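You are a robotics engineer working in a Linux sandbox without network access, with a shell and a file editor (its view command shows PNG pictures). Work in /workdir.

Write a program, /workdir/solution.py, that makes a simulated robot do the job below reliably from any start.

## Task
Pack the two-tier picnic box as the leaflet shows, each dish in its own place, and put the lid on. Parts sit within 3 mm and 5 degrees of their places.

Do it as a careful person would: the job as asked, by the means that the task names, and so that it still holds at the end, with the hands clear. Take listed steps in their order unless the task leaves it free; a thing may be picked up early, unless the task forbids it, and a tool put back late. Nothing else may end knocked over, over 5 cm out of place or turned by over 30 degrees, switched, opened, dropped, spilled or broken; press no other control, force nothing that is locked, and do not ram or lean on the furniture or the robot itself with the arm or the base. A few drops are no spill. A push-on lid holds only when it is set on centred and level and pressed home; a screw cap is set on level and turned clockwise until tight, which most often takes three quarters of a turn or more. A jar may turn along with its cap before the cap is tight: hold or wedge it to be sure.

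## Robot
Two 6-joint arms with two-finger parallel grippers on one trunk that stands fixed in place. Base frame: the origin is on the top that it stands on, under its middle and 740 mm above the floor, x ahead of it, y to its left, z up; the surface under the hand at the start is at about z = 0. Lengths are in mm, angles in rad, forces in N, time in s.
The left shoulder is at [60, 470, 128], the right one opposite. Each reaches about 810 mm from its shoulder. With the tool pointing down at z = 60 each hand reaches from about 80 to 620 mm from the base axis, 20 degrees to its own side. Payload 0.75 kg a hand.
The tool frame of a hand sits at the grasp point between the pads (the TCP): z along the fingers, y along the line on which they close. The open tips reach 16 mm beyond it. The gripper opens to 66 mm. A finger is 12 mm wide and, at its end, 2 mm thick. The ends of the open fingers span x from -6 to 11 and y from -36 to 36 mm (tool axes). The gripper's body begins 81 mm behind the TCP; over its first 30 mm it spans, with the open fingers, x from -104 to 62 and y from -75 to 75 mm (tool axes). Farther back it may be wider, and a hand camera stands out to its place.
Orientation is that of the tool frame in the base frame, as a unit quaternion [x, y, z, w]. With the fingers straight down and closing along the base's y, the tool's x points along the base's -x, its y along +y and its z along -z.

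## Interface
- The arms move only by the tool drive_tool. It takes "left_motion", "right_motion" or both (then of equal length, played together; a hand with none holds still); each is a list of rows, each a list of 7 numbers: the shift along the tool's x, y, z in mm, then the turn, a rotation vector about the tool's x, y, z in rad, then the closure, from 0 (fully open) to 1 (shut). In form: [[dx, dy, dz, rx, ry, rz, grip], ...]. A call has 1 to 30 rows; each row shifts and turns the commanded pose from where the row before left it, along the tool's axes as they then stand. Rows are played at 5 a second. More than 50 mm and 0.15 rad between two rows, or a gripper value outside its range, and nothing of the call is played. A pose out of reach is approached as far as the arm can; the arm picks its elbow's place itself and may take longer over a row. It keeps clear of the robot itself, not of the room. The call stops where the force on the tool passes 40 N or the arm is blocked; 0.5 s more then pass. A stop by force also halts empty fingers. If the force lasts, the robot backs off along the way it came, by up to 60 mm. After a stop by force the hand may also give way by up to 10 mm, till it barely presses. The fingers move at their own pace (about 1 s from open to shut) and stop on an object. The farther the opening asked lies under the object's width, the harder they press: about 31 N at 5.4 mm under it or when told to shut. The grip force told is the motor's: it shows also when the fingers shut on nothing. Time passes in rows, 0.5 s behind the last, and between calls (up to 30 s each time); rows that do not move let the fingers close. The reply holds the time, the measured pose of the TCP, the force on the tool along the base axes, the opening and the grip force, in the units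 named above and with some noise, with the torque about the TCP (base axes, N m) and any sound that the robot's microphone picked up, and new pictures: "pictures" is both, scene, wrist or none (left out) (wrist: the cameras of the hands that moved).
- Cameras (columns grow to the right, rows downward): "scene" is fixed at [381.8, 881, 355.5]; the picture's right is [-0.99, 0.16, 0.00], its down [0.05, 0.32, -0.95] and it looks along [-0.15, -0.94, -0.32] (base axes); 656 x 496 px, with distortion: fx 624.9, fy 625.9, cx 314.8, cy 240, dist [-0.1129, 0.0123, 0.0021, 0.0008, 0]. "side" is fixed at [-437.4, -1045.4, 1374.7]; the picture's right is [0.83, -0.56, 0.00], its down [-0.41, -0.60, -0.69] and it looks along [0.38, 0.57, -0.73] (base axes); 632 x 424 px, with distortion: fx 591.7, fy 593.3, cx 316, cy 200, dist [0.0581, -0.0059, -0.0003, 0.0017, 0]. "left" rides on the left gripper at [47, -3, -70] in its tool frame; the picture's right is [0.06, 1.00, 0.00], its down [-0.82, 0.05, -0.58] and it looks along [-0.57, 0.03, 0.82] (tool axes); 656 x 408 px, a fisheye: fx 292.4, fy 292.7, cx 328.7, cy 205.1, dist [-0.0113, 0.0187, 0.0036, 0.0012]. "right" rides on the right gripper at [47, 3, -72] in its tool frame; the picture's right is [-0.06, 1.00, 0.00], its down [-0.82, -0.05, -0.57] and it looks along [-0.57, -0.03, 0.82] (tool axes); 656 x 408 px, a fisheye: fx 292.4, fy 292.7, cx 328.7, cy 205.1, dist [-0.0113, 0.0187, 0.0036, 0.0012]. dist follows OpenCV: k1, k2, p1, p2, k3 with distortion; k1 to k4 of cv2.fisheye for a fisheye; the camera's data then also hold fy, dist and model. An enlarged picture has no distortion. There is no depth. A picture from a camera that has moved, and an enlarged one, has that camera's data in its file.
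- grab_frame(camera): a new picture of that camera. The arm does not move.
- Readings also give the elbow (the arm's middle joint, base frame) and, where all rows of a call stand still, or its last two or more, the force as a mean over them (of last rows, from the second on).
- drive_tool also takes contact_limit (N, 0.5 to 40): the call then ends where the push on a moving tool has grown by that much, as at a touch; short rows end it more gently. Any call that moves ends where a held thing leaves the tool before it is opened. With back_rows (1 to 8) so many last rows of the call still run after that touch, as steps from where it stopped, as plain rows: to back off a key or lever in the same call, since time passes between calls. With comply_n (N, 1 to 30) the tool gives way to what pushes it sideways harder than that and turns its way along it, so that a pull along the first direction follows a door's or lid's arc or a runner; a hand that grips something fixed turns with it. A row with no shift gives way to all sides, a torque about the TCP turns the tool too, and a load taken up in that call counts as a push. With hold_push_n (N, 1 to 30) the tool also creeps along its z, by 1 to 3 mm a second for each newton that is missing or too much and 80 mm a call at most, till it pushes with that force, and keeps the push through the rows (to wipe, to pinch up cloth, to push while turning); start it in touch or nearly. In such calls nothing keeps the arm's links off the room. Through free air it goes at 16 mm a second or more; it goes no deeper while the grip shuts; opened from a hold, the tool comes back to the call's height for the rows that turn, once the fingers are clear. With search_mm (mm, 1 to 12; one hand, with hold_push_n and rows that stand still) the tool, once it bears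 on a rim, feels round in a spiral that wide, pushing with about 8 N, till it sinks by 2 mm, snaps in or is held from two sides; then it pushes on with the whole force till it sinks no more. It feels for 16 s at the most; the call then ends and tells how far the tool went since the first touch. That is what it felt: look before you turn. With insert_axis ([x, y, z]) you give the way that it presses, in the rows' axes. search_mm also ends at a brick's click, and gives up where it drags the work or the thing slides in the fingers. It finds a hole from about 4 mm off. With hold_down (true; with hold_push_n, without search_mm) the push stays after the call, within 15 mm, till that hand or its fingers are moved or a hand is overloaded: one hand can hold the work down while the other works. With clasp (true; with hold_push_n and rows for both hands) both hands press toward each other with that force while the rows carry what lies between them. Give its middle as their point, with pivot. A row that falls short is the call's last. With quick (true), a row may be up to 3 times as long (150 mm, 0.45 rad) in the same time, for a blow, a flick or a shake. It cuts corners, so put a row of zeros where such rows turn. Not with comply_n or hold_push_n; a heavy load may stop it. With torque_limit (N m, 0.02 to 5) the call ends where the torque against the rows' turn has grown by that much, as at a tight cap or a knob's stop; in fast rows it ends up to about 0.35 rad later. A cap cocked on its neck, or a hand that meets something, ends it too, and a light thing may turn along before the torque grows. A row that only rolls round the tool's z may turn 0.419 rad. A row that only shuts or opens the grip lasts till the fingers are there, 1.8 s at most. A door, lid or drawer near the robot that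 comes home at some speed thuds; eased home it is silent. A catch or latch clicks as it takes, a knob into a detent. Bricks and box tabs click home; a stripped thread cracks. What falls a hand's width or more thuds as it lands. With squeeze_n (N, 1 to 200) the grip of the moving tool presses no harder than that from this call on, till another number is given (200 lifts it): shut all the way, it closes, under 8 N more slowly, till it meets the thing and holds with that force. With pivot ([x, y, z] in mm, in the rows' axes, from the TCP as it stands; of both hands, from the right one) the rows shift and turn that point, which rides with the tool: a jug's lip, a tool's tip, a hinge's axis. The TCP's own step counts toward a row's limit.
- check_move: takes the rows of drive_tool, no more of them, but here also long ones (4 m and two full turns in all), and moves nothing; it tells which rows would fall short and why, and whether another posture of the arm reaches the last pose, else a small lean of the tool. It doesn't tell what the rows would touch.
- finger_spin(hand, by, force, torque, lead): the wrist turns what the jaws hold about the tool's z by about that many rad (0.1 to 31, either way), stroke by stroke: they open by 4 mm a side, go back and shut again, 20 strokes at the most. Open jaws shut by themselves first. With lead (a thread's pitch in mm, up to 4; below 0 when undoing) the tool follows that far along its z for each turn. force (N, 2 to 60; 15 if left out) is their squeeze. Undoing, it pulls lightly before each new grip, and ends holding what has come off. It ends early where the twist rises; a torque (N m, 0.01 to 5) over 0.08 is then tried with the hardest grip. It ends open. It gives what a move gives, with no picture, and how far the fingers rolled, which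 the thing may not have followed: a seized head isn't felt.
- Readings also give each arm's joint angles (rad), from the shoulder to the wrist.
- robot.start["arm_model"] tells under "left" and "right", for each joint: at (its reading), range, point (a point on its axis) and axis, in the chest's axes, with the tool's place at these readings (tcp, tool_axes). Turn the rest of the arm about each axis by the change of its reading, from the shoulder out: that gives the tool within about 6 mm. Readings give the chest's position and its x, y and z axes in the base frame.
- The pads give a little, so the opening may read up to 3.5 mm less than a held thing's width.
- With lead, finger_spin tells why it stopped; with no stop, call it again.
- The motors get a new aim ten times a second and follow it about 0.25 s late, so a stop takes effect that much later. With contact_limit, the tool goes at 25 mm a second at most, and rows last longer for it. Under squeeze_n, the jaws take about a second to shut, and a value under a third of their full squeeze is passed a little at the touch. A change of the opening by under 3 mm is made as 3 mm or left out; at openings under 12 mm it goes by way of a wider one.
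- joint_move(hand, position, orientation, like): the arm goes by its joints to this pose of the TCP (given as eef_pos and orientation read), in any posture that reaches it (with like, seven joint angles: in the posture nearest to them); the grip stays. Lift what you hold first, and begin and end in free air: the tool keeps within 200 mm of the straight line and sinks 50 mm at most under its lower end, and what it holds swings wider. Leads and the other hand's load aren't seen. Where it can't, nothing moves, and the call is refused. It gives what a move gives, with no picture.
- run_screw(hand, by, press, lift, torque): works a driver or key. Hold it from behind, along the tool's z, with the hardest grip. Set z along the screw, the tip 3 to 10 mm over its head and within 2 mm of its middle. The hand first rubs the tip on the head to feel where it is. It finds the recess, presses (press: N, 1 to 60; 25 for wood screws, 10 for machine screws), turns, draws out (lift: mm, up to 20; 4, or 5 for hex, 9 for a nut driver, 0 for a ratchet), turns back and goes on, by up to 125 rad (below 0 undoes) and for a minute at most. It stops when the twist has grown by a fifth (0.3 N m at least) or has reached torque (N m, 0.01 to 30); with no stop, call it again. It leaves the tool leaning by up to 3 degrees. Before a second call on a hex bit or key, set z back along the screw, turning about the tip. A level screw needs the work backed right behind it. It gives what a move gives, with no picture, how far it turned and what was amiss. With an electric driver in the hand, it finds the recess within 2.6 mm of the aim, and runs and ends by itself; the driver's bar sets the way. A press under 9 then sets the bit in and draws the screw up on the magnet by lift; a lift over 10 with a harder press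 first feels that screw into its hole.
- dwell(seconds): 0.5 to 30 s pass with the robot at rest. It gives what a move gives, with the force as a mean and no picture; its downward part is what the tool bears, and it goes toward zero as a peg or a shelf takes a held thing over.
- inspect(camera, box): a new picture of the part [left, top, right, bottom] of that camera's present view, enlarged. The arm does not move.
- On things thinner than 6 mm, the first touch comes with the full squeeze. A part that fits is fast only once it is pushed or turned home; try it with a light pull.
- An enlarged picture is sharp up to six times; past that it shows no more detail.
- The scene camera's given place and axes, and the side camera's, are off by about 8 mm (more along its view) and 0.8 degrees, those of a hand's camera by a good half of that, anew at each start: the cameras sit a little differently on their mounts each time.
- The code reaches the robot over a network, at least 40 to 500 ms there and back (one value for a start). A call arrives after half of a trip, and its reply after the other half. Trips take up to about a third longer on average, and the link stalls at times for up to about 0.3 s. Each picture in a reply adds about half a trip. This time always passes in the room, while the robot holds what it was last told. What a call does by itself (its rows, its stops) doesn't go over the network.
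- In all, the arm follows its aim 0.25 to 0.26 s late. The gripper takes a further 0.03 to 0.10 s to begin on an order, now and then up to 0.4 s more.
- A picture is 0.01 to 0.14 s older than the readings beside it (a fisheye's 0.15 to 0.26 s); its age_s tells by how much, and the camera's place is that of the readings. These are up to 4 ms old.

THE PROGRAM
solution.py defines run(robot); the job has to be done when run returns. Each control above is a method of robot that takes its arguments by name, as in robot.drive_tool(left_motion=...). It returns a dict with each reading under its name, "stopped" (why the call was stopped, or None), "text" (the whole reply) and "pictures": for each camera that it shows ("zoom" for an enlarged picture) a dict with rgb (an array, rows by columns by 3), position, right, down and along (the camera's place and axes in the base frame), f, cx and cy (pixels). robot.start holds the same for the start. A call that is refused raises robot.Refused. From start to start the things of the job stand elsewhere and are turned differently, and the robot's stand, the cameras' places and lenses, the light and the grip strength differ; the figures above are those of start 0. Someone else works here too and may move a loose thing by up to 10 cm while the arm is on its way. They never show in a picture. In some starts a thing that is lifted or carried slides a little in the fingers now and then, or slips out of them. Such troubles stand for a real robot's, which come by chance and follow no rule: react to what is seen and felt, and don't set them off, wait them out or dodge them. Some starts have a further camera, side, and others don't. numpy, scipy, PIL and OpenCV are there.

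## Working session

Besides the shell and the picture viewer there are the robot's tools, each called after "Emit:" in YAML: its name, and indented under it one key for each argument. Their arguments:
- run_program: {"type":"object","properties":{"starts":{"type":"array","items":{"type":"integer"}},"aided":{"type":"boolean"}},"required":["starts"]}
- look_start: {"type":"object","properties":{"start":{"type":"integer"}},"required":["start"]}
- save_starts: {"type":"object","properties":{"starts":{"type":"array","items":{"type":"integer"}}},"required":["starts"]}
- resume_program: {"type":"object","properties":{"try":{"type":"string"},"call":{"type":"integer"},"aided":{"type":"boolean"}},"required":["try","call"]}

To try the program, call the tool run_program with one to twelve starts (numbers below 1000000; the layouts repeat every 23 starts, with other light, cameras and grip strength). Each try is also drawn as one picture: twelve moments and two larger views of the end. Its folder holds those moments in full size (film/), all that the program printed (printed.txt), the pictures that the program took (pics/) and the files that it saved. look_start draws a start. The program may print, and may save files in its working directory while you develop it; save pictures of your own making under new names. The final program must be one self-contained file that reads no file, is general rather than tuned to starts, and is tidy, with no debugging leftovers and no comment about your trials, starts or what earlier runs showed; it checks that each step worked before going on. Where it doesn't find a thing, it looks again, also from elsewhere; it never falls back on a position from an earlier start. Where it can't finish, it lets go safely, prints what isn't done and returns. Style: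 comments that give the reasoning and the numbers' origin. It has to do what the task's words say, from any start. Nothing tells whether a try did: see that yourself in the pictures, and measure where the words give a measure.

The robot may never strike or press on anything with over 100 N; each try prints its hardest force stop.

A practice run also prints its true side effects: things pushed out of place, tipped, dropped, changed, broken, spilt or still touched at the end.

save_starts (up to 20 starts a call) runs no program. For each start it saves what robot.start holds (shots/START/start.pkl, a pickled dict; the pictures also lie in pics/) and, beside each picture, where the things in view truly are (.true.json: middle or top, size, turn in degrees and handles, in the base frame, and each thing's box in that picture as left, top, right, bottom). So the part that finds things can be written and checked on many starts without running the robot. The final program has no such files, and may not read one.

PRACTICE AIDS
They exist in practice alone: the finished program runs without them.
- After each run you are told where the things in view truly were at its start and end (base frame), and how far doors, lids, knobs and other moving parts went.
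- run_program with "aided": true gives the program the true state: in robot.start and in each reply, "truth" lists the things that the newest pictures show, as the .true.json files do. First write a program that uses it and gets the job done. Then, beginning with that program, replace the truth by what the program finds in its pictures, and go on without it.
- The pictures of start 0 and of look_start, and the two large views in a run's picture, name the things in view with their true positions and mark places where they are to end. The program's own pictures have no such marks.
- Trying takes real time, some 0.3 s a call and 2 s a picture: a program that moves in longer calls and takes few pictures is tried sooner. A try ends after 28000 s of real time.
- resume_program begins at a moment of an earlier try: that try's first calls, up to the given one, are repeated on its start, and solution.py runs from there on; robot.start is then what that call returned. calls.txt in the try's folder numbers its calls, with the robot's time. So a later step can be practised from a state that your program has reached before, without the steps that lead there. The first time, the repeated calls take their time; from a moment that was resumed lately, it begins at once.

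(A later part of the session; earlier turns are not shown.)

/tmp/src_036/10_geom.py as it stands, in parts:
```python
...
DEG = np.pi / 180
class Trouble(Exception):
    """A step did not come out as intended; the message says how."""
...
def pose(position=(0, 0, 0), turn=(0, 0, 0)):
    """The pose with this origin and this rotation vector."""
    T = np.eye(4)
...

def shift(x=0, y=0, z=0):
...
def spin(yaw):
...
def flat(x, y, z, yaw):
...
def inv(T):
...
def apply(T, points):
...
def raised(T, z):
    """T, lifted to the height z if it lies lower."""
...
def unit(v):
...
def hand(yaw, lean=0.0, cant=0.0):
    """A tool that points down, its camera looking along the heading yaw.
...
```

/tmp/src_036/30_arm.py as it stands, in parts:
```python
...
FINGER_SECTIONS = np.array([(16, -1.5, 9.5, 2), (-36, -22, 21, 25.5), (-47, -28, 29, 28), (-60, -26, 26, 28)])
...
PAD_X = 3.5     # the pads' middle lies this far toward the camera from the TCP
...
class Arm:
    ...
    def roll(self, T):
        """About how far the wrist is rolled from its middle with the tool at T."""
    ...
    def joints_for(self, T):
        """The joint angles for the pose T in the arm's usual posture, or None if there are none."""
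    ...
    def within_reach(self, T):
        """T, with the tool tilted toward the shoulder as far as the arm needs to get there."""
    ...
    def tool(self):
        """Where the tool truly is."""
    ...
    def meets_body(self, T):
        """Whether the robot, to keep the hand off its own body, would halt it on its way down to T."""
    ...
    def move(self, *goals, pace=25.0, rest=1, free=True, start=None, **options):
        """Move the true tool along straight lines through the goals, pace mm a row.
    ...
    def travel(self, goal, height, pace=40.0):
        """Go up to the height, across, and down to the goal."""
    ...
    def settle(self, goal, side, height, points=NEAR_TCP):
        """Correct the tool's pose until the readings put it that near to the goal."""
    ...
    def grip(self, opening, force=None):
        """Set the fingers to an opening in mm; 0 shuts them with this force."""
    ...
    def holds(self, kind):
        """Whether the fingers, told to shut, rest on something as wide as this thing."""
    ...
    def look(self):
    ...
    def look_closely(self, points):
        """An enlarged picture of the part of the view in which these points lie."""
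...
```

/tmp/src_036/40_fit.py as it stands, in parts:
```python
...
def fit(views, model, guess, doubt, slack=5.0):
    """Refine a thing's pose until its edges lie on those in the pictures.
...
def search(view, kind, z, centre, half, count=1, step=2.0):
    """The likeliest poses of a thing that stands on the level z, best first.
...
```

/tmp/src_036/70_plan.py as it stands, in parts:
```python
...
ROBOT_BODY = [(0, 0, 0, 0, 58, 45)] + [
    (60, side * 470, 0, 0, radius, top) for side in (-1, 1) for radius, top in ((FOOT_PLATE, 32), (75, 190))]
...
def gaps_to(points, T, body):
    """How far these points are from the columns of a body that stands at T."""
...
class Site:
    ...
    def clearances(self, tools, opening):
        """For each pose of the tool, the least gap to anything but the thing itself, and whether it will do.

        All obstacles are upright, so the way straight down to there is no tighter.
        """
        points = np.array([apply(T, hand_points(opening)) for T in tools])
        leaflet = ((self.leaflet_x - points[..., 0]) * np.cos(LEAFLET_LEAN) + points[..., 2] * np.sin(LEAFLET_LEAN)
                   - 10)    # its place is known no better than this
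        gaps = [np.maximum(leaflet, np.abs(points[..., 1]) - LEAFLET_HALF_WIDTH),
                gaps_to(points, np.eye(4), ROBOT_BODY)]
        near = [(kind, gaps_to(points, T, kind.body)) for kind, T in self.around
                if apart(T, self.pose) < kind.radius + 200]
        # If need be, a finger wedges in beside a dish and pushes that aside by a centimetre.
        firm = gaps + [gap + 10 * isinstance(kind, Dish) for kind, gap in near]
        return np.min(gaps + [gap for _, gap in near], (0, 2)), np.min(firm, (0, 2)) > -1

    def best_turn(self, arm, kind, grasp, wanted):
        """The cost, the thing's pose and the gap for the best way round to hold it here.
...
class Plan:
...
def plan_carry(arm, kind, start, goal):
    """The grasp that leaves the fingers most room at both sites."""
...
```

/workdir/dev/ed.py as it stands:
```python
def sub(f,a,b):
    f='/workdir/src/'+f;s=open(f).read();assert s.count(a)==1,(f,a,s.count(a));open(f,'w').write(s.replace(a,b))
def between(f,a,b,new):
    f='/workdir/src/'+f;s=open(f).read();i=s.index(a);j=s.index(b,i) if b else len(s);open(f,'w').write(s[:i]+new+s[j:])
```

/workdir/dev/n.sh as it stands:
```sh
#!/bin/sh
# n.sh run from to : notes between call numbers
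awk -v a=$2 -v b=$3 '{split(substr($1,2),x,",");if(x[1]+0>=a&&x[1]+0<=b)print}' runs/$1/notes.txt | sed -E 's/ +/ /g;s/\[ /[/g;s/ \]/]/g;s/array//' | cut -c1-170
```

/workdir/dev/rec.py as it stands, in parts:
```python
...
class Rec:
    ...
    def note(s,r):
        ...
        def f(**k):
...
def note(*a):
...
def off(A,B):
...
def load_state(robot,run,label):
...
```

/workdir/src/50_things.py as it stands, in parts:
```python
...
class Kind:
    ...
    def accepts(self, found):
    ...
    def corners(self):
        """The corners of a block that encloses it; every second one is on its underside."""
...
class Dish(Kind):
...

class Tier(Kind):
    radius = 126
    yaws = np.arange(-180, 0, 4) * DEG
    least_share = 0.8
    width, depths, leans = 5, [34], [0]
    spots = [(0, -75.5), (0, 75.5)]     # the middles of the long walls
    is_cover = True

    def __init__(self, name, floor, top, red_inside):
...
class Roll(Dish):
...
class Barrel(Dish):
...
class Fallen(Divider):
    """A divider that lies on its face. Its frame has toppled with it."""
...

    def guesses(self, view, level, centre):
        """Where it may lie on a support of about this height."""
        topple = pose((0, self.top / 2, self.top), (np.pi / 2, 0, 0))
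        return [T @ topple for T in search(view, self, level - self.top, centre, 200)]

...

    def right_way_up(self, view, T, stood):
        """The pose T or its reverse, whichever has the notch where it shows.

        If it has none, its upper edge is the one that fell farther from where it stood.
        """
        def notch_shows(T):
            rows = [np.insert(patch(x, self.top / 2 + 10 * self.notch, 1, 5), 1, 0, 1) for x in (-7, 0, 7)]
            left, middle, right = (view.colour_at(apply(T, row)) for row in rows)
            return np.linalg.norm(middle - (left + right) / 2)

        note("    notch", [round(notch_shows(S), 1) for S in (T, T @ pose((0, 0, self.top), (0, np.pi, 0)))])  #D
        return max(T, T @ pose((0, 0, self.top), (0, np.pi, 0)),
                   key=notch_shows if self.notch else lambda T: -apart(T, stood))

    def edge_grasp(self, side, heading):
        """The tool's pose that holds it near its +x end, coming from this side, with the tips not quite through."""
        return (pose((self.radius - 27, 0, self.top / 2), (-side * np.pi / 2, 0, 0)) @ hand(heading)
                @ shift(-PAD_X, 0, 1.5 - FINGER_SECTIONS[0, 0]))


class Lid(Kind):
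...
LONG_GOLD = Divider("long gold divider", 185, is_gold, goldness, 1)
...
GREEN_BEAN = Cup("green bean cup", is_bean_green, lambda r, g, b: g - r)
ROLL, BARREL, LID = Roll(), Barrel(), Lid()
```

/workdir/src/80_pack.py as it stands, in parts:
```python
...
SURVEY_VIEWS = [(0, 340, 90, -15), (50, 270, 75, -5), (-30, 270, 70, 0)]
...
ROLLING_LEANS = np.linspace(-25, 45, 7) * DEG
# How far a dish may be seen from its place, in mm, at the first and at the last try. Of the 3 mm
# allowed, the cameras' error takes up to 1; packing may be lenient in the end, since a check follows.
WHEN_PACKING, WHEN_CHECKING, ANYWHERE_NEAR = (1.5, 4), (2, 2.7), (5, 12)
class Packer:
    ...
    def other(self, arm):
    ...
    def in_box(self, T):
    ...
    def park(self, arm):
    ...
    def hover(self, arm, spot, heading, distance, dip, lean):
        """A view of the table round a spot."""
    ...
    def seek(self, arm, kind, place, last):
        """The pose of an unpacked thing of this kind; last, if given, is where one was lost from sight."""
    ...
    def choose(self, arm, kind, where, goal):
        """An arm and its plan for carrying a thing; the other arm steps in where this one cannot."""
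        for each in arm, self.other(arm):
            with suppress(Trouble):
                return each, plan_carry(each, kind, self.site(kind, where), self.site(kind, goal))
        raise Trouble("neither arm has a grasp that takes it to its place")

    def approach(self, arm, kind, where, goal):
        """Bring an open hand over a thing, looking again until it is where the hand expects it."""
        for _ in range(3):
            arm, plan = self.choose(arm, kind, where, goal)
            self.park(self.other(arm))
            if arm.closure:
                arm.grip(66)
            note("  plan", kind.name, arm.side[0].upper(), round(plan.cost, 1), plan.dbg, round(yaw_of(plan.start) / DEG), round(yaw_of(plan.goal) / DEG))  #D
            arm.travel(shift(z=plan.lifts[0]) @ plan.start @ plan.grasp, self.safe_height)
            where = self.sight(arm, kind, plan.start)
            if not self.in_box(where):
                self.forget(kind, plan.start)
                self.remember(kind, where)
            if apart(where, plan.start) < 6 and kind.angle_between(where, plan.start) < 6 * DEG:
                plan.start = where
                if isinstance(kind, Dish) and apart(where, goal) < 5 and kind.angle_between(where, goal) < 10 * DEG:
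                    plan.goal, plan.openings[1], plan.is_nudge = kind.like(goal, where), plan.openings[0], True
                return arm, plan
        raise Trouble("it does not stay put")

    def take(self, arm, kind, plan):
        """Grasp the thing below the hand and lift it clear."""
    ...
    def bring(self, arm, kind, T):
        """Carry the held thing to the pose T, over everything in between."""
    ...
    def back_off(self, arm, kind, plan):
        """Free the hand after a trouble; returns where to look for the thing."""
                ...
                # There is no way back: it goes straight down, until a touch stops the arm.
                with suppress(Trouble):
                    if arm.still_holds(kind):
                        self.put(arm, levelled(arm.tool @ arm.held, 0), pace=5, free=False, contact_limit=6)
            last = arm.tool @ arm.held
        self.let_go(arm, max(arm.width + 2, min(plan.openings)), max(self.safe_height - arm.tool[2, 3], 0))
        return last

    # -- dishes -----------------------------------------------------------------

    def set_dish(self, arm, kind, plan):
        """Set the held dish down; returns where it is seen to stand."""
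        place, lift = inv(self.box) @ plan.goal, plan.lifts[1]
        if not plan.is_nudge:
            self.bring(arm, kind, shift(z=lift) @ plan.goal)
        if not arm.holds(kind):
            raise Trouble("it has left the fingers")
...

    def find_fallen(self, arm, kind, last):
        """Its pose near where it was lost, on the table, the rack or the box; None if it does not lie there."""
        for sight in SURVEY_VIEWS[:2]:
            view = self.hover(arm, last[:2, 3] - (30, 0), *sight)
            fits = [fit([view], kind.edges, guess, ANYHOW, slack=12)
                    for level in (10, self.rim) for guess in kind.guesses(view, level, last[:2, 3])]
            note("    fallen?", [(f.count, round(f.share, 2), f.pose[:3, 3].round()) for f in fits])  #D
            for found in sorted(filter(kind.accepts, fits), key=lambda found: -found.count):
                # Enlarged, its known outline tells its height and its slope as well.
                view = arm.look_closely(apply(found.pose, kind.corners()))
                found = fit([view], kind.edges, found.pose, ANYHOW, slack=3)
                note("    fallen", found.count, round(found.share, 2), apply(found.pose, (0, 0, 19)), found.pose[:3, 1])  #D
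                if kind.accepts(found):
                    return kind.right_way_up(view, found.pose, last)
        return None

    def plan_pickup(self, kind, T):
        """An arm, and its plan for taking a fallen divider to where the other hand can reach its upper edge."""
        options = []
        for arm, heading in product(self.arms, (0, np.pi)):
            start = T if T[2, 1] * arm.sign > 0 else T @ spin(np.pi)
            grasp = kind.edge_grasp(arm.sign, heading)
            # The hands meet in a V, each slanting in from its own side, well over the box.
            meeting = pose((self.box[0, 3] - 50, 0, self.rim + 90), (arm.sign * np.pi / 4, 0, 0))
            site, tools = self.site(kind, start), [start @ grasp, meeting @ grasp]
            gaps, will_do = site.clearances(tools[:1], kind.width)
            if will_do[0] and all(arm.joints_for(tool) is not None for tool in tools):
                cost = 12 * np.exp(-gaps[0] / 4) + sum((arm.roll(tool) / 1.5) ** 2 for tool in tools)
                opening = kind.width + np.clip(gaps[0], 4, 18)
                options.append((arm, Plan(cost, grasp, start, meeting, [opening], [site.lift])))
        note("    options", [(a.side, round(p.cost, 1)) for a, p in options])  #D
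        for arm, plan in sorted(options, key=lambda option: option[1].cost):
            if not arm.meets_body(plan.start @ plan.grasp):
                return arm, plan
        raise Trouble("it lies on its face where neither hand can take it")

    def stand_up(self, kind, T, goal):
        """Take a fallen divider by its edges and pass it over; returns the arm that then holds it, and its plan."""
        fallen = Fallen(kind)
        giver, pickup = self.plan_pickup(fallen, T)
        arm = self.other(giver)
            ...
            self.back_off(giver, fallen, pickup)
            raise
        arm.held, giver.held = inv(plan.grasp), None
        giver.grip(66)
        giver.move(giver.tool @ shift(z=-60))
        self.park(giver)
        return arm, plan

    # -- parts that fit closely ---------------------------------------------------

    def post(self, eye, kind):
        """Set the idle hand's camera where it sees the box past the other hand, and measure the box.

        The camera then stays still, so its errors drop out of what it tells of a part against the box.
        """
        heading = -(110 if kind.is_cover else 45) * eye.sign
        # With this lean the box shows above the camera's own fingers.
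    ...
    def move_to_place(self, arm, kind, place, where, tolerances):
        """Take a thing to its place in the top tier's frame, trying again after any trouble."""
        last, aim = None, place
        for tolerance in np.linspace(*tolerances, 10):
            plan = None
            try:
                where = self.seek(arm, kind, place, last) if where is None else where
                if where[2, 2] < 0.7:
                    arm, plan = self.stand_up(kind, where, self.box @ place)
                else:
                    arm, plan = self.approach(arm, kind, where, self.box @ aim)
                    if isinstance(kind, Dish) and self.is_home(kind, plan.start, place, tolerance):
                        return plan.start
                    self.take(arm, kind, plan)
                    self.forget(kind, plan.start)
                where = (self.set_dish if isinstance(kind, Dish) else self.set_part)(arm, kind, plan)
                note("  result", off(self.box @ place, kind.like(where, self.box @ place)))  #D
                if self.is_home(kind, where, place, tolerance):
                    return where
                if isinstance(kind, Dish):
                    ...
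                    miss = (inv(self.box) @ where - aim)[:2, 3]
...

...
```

```bash
cd /workdir && dev/n.sh 038_start44 104 223 | grep -v "down\|box " | cut -c1-150 | head -24; cat > /tmp/e4.py <<'E'
exec(open('/workdir/dev/ed.py').read())
between('50_things.py','''    def guesses(self''','''    def right_way_up''','''    def guesses(self, view, height, centre):
        """How it may lie with its middle at about this height: flat, or propped on either edge."""
        return [T @ pose((0, 0, self.top), (roll * DEG, 0, 0)) @ shift(z=-self.top / 2)
                for T in search(view, self, height - self.top, centre, 200) for roll in (90, 55, 125)]

    def locate(self, view, guess):
        found = fit([view], self.edges, guess, (4, 2, 4, 0.02, 0.03, 0.02), slack=4)
        return found if self.accepts(found) else None

''')
sub('50_things.py','(self.radius - 27, 0, self.top / 2)','(self.radius - 18, 0, self.top / 2)')
sub('50_things.py','''class Tier(Kind):''','''class Spot(Kind):
    """Where the shut fingers touch something."""
    turns, width = Dish.turns, 0


class Tier(Kind):''')
sub('50_things.py','ROLL, BARREL, LID = Roll(), Barrel(), Lid()','ROLL, BARREL, LID, SPOT = Roll(), Barrel(), Lid(), Spot()')
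sub('70_plan.py','''                gaps_to(points, np.eye(4), ROBOT_BODY)]''','''                gaps_to(points, np.eye(4), ROBOT_BODY), points[..., 2] + 100 * (apply_z < 0)]''') if 0 else None
between('80_pack.py','''    def find_fallen''','''    # -- parts that fit closely''','''    def find_fallen(self, arm, kind, last):
        """Its pose near where it was lost, on the table, the rack or the box; None if it does not lie there."""
        for sight in SURVEY_VIEWS[:2]:
            wide, fits = self.hover(arm, last[:2, 3] - (30, 0), *sight), []
            for guesses in filter(None, (kind.guesses(wide, height, last[:2, 3]) for height in (12, self.rim - 10))):
                # Enlarged, its known outline tells its height and its slope as well.
                view = arm.look_closely(apply(guesses[0], 1.15 * kind.corners()))
                fits += [(fit([view], kind.edges, T, (10, 6, 10, 0.15, 0.1, 0.1), slack=6), view) for T in guesses]
            note("    fallen?", [(f.count, round(f.share, 2), apply(f.pose, (0, 0, 19)).round(), round(f.pose[2, 2], 1)) for f, _ in fits])  #D
            for found, view in sorted(fits, key=lambda each: -each[0].count):
                if found.share > 0.75 and found.count > 70 and abs(found.pose[2, 2]) < UPRIGHT:
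                    return kind.right_way_up(view, found.pose, last)
        return None

    def plan_pickup(self, kind, T):
        """An arm and its plan for holding a fallen divider out to the other hand, or None."""
        options = []
        for arm, heading in product(self.arms, (0, np.pi)):
            start = T if T[2, 1] * arm.sign > 0 else T @ spin(np.pi)
            grasp = kind.edge_grasp(arm.sign, heading)
            # The hands meet in a V, each slanting in from its own side, well over the box.
            meeting = pose((self.box[0, 3] - 50, 0, self.rim + 90), (arm.sign * np.pi / 4, 0, 0))
            site, tools = self.site(kind, start), [start @ grasp, meeting @ grasp]
            gaps, will_do = site.clearances(tools[:1], kind.width)
            if will_do[0] and all(arm.joints_for(tool) is not None for tool in tools):
                cost = 12 * np.exp(-gaps[0] / 4) + sum((arm.roll(tool) / 1.5) ** 2 for tool in tools)
                opening = kind.width + np.clip(gaps[0], 8, 18)
                options.append((arm, Plan(cost, grasp, start, meeting, [opening], [site.lift])))
        note("    options", [(a.side, round(p.cost, 1)) for a, p in options])  #D
        options.sort(key=lambda option: option[1].cost)
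        return next(((arm, plan) for arm, plan in options if not arm.meets_body(plan.start @ plan.grasp)), None)

    def hand_over(self, giver, kind, grasp):
        """Have the other hand take the divider that this one holds out."""
        arm, offered = self.other(giver), giver.tool @ giver.held
        try:
            arm.travel(offered @ shift(z=50) @ grasp, self.safe_height)
            found = kind.locate(arm.look(), offered)
            if found is None:
                raise Trouble("it does not lie in the fingers as it should")
            note("    offered", found.count, round(found.share, 2), off(offered, found.pose))  #D
            arm.grip(30)
            arm.move(found.pose @ grasp, pace=8)
            arm.settle(found.pose @ grasp, 1.3, 1.6)
            arm.grip(0, kind.squeeze)
            if not arm.holds(kind):
                raise Trouble("the fingers did not close on it")
            arm.held, giver.held = inv(grasp), None
        finally:
            empty = arm if arm.held is None else giver
            empty.grip(66)
            empty.move(empty.within_reach(empty.tool @ shift(z=-50)))
            self.park(empty)

    def stand_up(self, kind, T, goal):
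        """Take a fallen divider by its edges and pass it over; returns the arm that then holds it, and its plan."""
        fallen = Fallen(kind)
        option = self.plan_pickup(fallen, T)
        if option is None:
            # Drawn out lengthwise from between its neighbours, it has an end free.
            for way in (1, -1):
                if self.plan_pickup(fallen, T @ shift(x=40 * way)) is not None:
                    self.drag(fallen, apply(T, (-20 * way, 0, kind.top / 2)) + (0, 0, 2), 45 * way * T[:3, 0])
                    break
            raise Trouble("it lay where neither hand could take it")
        giver, pickup = option
        arm = self.other(giver)
        slot = next(S for k, S in self.stock if k is kind)      # where it goes back to if it does not go home
        plan = plan_carry(arm, kind, self.site(kind, slot), self.site(kind, goal))
        self.park(arm)
        try:
            giver.travel(pickup.start @ pickup.grasp @ shift(z=-40), self.safe_height)
            pickup.start = self.sight(giver, fallen, pickup.start)
            self.take(giver, fallen, pickup)
            self.bring(giver, fallen, pickup.goal)
            self.hand_over(giver, kind, plan.grasp)
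        except Trouble:
            self.back_off(giver, fallen, pickup)
            raise
        return arm, plan

''')
sub('80_pack.py','''    # -- dishes ---''','''    def drag(self, kind, spot, way):
        """Press the shut fingers lightly on a spot on a thing's top, and draw it along this way."""
        tips = hand(0) @ shift(-PAD_X, 0, -FINGER_SECTIONS[0, 0])
        options = [(*self.site(kind, shift(*spot)).best_turn(arm, SPOT, tips, 6), arm) for arm in self.arms]
        _, T, _, arm = min(options, key=lambda option: option[0])
        note("    drag", arm.side, spot.round(), way.round(), [np.round(o[0], 1) for o in options])  #D
        if T is None:
            return
        self.park(self.other(arm))
        self.grasps += 1
        try:
            arm.travel(shift(z=60) @ T @ tips, self.safe_height)
            arm.grip(0, Dish.squeeze)
            arm.move(shift(z=8) @ T @ tips, pace=8)
            arm.settle(shift(z=8) @ T @ tips, 1.3, 1.3)
            # The arm gives by about 1 mm a newton, so held back by 2.5 mm it does not dent soft food.
            for depth in np.arange(0, 14, 1.5):
                pressing = shift(z=-depth) @ T @ tips
                arm.move(pressing, pace=3, free=False)
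                note("      press", depth, (arm.tool - pressing)[:3, 3])  #D
                if arm.tool[2, 3] - pressing[2, 3] > 2.5:
                    break
            arm.move(shift(*way[:2]) @ pressing, pace=3, free=False)
            note("      dragged", (arm.tool - shift(*way[:2]) @ pressing)[:3, 3])  #D
        finally:
            arm.move(arm.within_reach(raised(arm.tool, self.safe_height)), pace=8)
            arm.grip(66)

    # -- dishes ---''')
sub('80_pack.py','where[2, 2] < 0.7','where[2, 2] < UPRIGHT')
sub('80_pack.py','''# How far a dish may be seen''','''UPRIGHT = np.cos(25 * DEG)      # a divider that leans further than this has fallen
# How far a dish may be seen''')
sub('80_pack.py','''            arm, plan = self.choose(arm, kind, where, goal)
''','''            arm, plan = self.choose(arm, kind, where, goal)
''')
sub('80_pack.py','''        raise Trouble("neither arm has a grasp that takes it to its place")''','''        if isinstance(kind, Dish) and self.in_box(where):
            # It has dropped against a wall, and is drawn off that, toward the middle of its place.
            self.drag(kind, where[:3, 3] + (0, 0, kind.top), 18 * unit(goal[:3, 3] - where[:3, 3]))
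        raise Trouble("neither arm had a grasp that takes it to its place")''')
E
python3 /tmp/e4.py && cat > dev/e34.py <<'E'
def body(robot):
    run=RUN_;P=load_state(robot,run,'dropped long gold divider');kind=LONG_GOLD;place=flat(0,0,5,0)
    last=next(T for k,T in P.stock if k is kind)
    T=P.seek(P.right,kind,place,last)
    T=P.move_to_place(P.right,kind,place,T,WHEN_PACKING)
    for a in P.arms: P.park(a)
E
echo "RUN_='038_start33'" > /tmp/r.py; ./build.sh dev/rec.py /tmp/r.py dev/e34.py; grep STATE runs/038*/notes.txt | grep "dropped long"
```

```text
[104,v44] LIES [207.0, -3.0, 6.0] -90.0 101
[104,v44] STATE dropped short gold divider 104
[106,v45] fallen? [(99, 0.85, ([230., -2., 3.])), (88, 0.76, array([220., 4., 48.]))]
[107,v46] fallen 111 0.96 [212.5 -1.5 6.2] [0.2 0. 1.]
[107,v46] notch [0.4, 144.1]
[107,v46] options [('left', 17.5), ('left', 16.3), ('right', 17.5), ('right', 16.3)]
[112,v47] sight 113 0.97 err[-19. -0. 21.9 -0.2] tilt 101
[122,v47] unsettled [3.2, 7.7]
[122,v47] at grasp [3.2 7.7]
[127,v47] TROUBLE the fingers met something on their way round it
[130,v48] fallen? [(84, 0.72, ([82., -23., 22.])), (84, 0.72, array([225., -9., 29.]))]
[131,v49] fallen 51 0.44 [82.4 -20.4 -3.4] [1. -0.1 0.1]
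[132,v50] fallen 113 0.97 [212. -3.6 6.1] [0.2 0. 1.]
[132,v50] notch [0.7, 130.0]
[132,v50] options [('left', 16.3), ('left', 15.0), ('right', 16.6), ('right', 15.4)]
[137,v51] sight 105 0.91 err[-19.1 -0.7 22.8 0.] tilt 100
[147,v51] unsettled [2.4, 2.4]
[147,v51] at grasp [2.4 2.4]
[148,v51] width 36.9 25.5
[152,v52] offered 92 0.79 [-2.8 2. -0. -0. 0. -0.8]
[181,v55] unsettled [3.3, 6.5]
[221,v66] seen 123 0.56 [0. -0.2 0.5 -0.5 0.5 -0.4] err[-0.2 -0.8 0.7 -0.4]
[221,v66] result [0. -0.2 0.5 -0.5 0.5 -0.4]
2052 solution.py
runs/038_start32/notes.txt:[57,v21] STATE dropped long gold divider 57
runs/038_start33/notes.txt:[61,v23] STATE dropped long gold divider 61
runs/038_start35/notes.txt:[62,v21] STATE dropped long gold divider 62
runs/038_start44/notes.txt:[61,v23] STATE dropped long gold divider 61
```

```bash
cd /workdir && cat > /tmp/e5.py <<'E'
exec(open('/workdir/dev/ed.py').read())
between('80_pack.py','''        if isinstance(kind, Dish) and self.in_box(where):
            # It has dropped''','''    def approach''','''        if isinstance(kind, Dish) and self.in_box(where):
            # It has dropped against a wall, and is drawn to where it has more room.
            ways = np.array([spin(angle)[:3, 0] for angle in np.arange(0, 360, 15) * DEG])
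            room = np.min([gaps_to(where[:3, 3] + 12 * ways, T, k.body) for k, T in self.site(kind, where).around], 0)
            self.drag(kind, where[:3, 3] + (0, 0, kind.top), 18 * ways[room.argmax()])
        raise Trouble("neither arm had a grasp that takes it to its place")

''')
E
python3 /tmp/e5.py; ./build.sh dev/rec.py /tmp/r.py dev/e34.py; dev/n.sh 038_start44 152 223 | cut -c1-150 | head -30
```

```text
2054 solution.py
[152,v52] offered 92 0.79 [-2.8 2. -0. -0. 0. -0.8]
[165,v53] box 137 0.94 [0.2 1.2 0.3 0. -0.1 -0.3]
[166,v54] watch 84 0.98 vs guess [-0. -0.7 -0. -0.1 0.1 -0.3] in box [1. -2.3 90.9 -0.2 0.2 90.1] err[-0.2 -1.1 0.2 -0.2]
[168,v55] watch 66 0.97 vs guess [0.4 -0.3 -0.3 -0.1 -0. 0.1] in box [0.7 0.8 65.9 -0.3 -0.2 90.3] err[1. -0.9 0.2 -0.]
[181,v55] unsettled [3.3, 6.5]
[183,v56] watch 61 0.97 vs guess [0.7 -0.2 -0.5 -0.2 -0.3 0.4] in box [-1.8 2.1 47.7 0.6 -0.2 90.3] err[1.4 -1.3 0. 0.] tilt 1
[184,v56] down [1.8 1.7 32. 0.5 -0.3 -0.3] [3.5, 2.2, 9.6]
[185,v56] down [2.8 1.9 30.6 1.4 -0.7 -0.5] [2.6, 0.2, 18.3]
[187,v57] box 139 0.95 [-0.3 -3.3 -0. 0. -0. 0.8]
[188,v58] watch 94 0.98 vs guess [-1.8 -0.6 -1.5 0.1 3.6 -0.4] in box [-1.1 -0.2 92.2 -2.5 3.2 88.9] err[-0.4 -1.7 -0.5 0.4] tilt 4
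[190,v59] watch 69 0.97 vs guess [0. -0.1 -0.3 -0.1 0. 0.1] in box [0.3 1.4 68.9 0.1 0.2 90.1] err[1.3 -2.1 -0.8 0.6]
[194,v60] watch 53 0.91 vs guess [0.5 -0.1 -0.1 -0. -0.3 0.3] in box [-1.2 2. 46.7 0.6 -0.4 90.3] err[1.9 -1.6 -1.1 0.8] tilt 1
[195,v60] down [1.5 2.9 32.7 0.7 -0.4 0.] [0.8, 3.5, 14.2]
[196,v60] down [2.2 4.3 32.7 1.8 -0.7 -0.] [0.2, 0.2, 20.5]
[198,v61] box 138 0.95 [0.1 -0. 0. 0. -0. 0.]
[199,v62] watch 82 0.99 vs guess [-0.5 0. -0. -0.1 0.4 -0.1] in box [-0.2 1.2 91. -0.2 0.1 89.8] err[1.1 -1.7 -0.7 0.3] tilt 1
[201,v63] watch 68 0.99 vs guess [-0. -0.2 0.2 0.1 0.1 -0.1] in box [-0.9 -0.9 67.7 -0.1 0.3 89.9] err[1. -2. -1. 0.4]
[211,v64] watch 55 0.93 vs guess [0.8 0. -0.6 -0. -0.3 0.3] in box [0.6 2.1 46.2 0.2 -0.2 90.2] err[2. -2.5 -1.5 0.7]
[212,v64] down [1.6 -1.4 27.2 -0.3 0. 0.2] [2.2, -0.5, 0.8]
[213,v64] down [1.2 -1.9 16.6 -0.3 0. -0.1] [2.1, 0.4, 2.1]
[214,v64] down [1.3 -1.3 6.7 -0.3 0.1 -0.1] [1.4, 0.4, 1.5]
[215,v64] down [1.3 -1.3 -1. -0.2 0. -0.1] [-1.1, -1.2, 5.3]
[221,v66] box 128 1.0 [-1.4 -0.1 -0. 0. -0. -0.5]
[221,v66] box 105 0.99 [-0.5 -0. -0.1 -0.1 0.1 0.1]
[221,v66] seen 123 0.56 [0. -0.2 0.5 -0.5 0.5 -0.4] err[-0.2 -0.8 0.7 -0.4]
[221,v66] result [0. -0.2 0.5 -0.5 0.5 -0.4]
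```

Emit:
resume_program:
  try: "038_start33"
  call: 61
  aided: true

```text
start 33: the program ran to its end; ended at 185 s after 42 calls; force stops 0; side effects: none; picture: runs/039_start33/film.png
truly, at the start (base frame, mm): red tier middle [351.0, -260.0, 29.0], turned -109.0 degrees; black lid middle [81.0, 236.0, 21.0], turned -88.0 degrees; long gold divider middle [143.0, 11.0, 25.0], turned -77.0 degrees; short gold divider middle [182.0, 20.0, 25.0], turned -77.0 degrees; green divider middle [104.0, 3.0, 25.0], turned -77.0 degrees; black bean cup middle [180.0, -157.0, 17.0], turned 72.0 degrees; green bean cup middle [87.0, -213.0, 17.0], turned 61.0 degrees; potato salad cup middle [192.0, -286.0, 17.0], turned 100.0 degrees; carrot salad cup middle [98.0, -303.0, 17.0], turned 129.0 degrees; rice barrel middle [310.0, 238.0, 19.0], turned -89.0 degrees; rice barrel middle [314.0, 313.0, 19.0], turned -96.0 degrees; rice barrel middle [318.0, 388.0, 19.0], turned -91.0 degrees; sushi roll middle [388.0, 213.0, 18.0], turned 87.0 degrees; sushi roll middle [392.0, 277.0, 18.0], turned 157.0 degrees; sushi roll middle [395.0, 341.0, 18.0], turned -133.0 degrees; sushi roll middle [398.0, 405.0, 18.0], turned -63.0 degrees
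truly, at the end (base frame, mm): red tier middle [351.0, -260.0, 29.0], turned -109.0 degrees; black lid middle [81.0, 236.0, 21.0], turned -88.0 degrees; long gold divider middle [126.0, 4.0, 18.0], turned -78.0 degrees; short gold divider middle [182.0, 19.0, 25.0], turned -78.0 degrees; green divider middle [104.0, 3.0, 25.0], turned -78.0 degrees; black bean cup middle [180.0, -157.0, 17.0], turned 72.0 degrees; green bean cup middle [87.0, -213.0, 17.0], turned 61.0 degrees; potato salad cup middle [192.0, -286.0, 17.0], turned 100.0 degrees; carrot salad cup middle [98.0, -303.0, 17.0], turned 129.0 degrees; rice barrel middle [310.0, 238.0, 19.0], turned -89.0 degrees; rice barrel middle [314.0, 313.0, 19.0], turned -96.0 degrees; rice barrel middle [318.0, 388.0, 19.0], turned -91.0 degrees; sushi roll middle [388.0, 213.0, 18.0], turned 87.0 degrees; sushi roll middle [392.0, 277.0, 18.0], turned 157.0 degrees; sushi roll middle [395.0, 341.0, 18.0], turned -133.0 degrees; sushi roll middle [398.0, 405.0, 18.0], turned -63.0 degrees
long gold divider: it lay where neither hand could take it
long gold divider: it lay where neither hand could take it
long gold divider: it lay where neither hand could take it
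long gold divider: it lay where neither hand could take it
long gold divider: it lay where neither hand could take it
long gold divider: it lay where neither hand could take it
long gold divider: it lay where neither hand could take it
long gold divider: it lay where neither hand could take it
long gold divider: it lay where neither hand could take it
long gold divider: it lay where neither hand could take it
Traceback (most recent call last):
  File "solution.py", line 2045, in run
    try: body(robot)
         ~~~~^^^^^^^
  File "solution.py", line 2053, in body
    T=P.move_to_place(P.right,kind,place,T,WHEN_PACKING)
  File "solution.py", line 1898, in move_to_place
    raise Trouble(f"the {kind.name} is not in its place")
<run_path>.Trouble: the long gold divider is not in its place
```

```bash
cd /workdir && ls && wc -l src/* && cat build.sh && dev/n.sh 039_start33 0 999 | head -80
```

```text
__pycache__
build.sh
dev
mont.py
pics
runs
shots
solution.py
src
start0
v
   96 src/10_geom.py
   94 src/20_view.py
  281 src/30_arm.py
  195 src/40_fit.py
  407 src/50_things.py
   71 src/60_calibrate.py
  114 src/70_plan.py
  684 src/80_pack.py
   28 src/90_run.py
 1970 total
#!/bin/sh
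cd /workdir
cat src/[1-9]*.py "$@" > solution.py && python3 -m py_compile solution.py && wc -l solution.py
[67,v4] fallen? [(115, 0.88, ([135., 3., 19.]), 0.0), (123, 0.9, array([135., 3., 18.]), 0.0), (117, 0.9, array([135., 3., 19.]), -0.0), (114, 0.88, array([135., 3., 19.]
[67,v4] notch [150.1, 0.6]
[67,v4] options []
[67,v4] options []
[67,v4] options []
[67,v4] TROUBLE it lay where neither hand could take it
[71,v7] fallen? [(117, 0.9, ([135., 3., 19.]), 0.0), (120, 0.88, array([135., 3., 19.]), 0.0), (116, 0.89, array([135., 3., 19.]), -0.0), (111, 0.85, array([135., 3., 19.
[71,v7] notch [178.6, 0.5]
[71,v7] options []
[71,v7] options []
[71,v7] options []
[71,v7] TROUBLE it lay where neither hand could take it
[75,v10] fallen? [(109, 0.84, ([135., 3., 18.]), 0.0), (114, 0.84, array([135., 3., 18.]), 0.0), (109, 0.84, array([135., 3., 18.]), -0.0), (112, 0.86, array([135., 3., 1
[75,v10] notch [182.6, 1.2]
[75,v10] options []
[75,v10] options []
[75,v10] options []
[75,v10] TROUBLE it lay where neither hand could take it
[79,v13] fallen? [(118, 0.87, ([135., 3., 19.]), -0.0), (120, 0.88, array([135., 3., 19.]), 0.0), (115, 0.88, array([135., 3., 19.]), -0.0), (116, 0.89, array([135., 3., 
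[79,v13] notch [173.4, 0.5]
[79,v13] options []
[79,v13] options []
[79,v13] options []
[79,v13] TROUBLE it lay where neither hand could take it
[83,v16] fallen? [(114, 0.88, ([135., 3., 19.]), 0.0), (118, 0.87, array([135., 3., 19.]), 0.0), (114, 0.88, array([135., 3., 19.]), -0.0), (109, 0.84, array([135., 3., 1
[83,v16] notch [172.5, 0.3]
[83,v16] options []
[83,v16] options []
[83,v16] options []
[83,v16] TROUBLE it lay where neither hand could take it
[87,v19] fallen? [(119, 0.92, ([135., 3., 19.]), 0.0), (124, 0.91, array([135., 3., 18.]), 0.1), (120, 0.92, array([135., 3., 19.]), -0.1), (108, 0.83, array([135., 3., 1
[87,v19] notch [182.2, 0.6]
[87,v19] options []
[87,v19] options []
[87,v19] options []
[87,v19] TROUBLE it lay where neither hand could take it
[91,v22] fallen? [(109, 0.84, ([135., 3., 18.]), 0.0), (116, 0.85, array([135., 3., 18.]), 0.0), (109, 0.84, array([135., 3., 18.]), -0.0), (110, 0.85, array([135., 3., 1
[91,v22] notch [166.5, 1.9]
[91,v22] options []
[91,v22] options []
[91,v22] options []
[91,v22] TROUBLE it lay where neither hand could take it
[95,v25] fallen? [(116, 0.89, ([135., 3., 18.]), 0.0), (124, 0.91, array([135., 3., 18.]), 0.0), (116, 0.89, array([135., 3., 19.]), -0.0), (112, 0.86, array([135., 3., 1
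[95,v25] notch [175.9, 0.6]
[95,v25] options []
[95,v25] options []
[95,v25] options []
[95,v25] TROUBLE it lay where neither hand could take it
[99,v28] fallen? [(117, 0.9, ([135., 3., 19.]), 0.0), (124, 0.91, array([135., 3., 18.]), 0.0), (119, 0.92, array([135., 3., 19.]), -0.0), (112, 0.86, array([135., 3., 19
[99,v28] notch [179.8, 0.4]
[99,v28] options []
[99,v28] options []
[99,v28] options []
[99,v28] TROUBLE it lay where neither hand could take it
[103,v31] fallen? [(114, 0.88, ([135., 3., 19.]), 0.0), (121, 0.89, array([135., 3., 19.]), 0.0), (115, 0.88, array([135., 3., 19.]), -0.0), (108, 0.83, array([135., 3., 
[103,v31] notch [174.0, 0.4]
[103,v31] options []
[103,v31] options []
[103,v31] options []
[103,v31] TROUBLE it lay where neither hand could take it
[103,v31] Traceback (most recent call last):
 File "solution.py", line 2045, in run
 try: body(robot)
 ~~~~^^^^^^^
 File "solution.py", line 2053, in body
 T=P.move_to_place(P.right,kind,place,T,WHEN_PACKING)
 File "solution.py", line 1898, in move_to_place
 raise Trouble(f"the {kind.name} is not in its place")
<run_path>.Trouble: the long gold divider is not in its place
```

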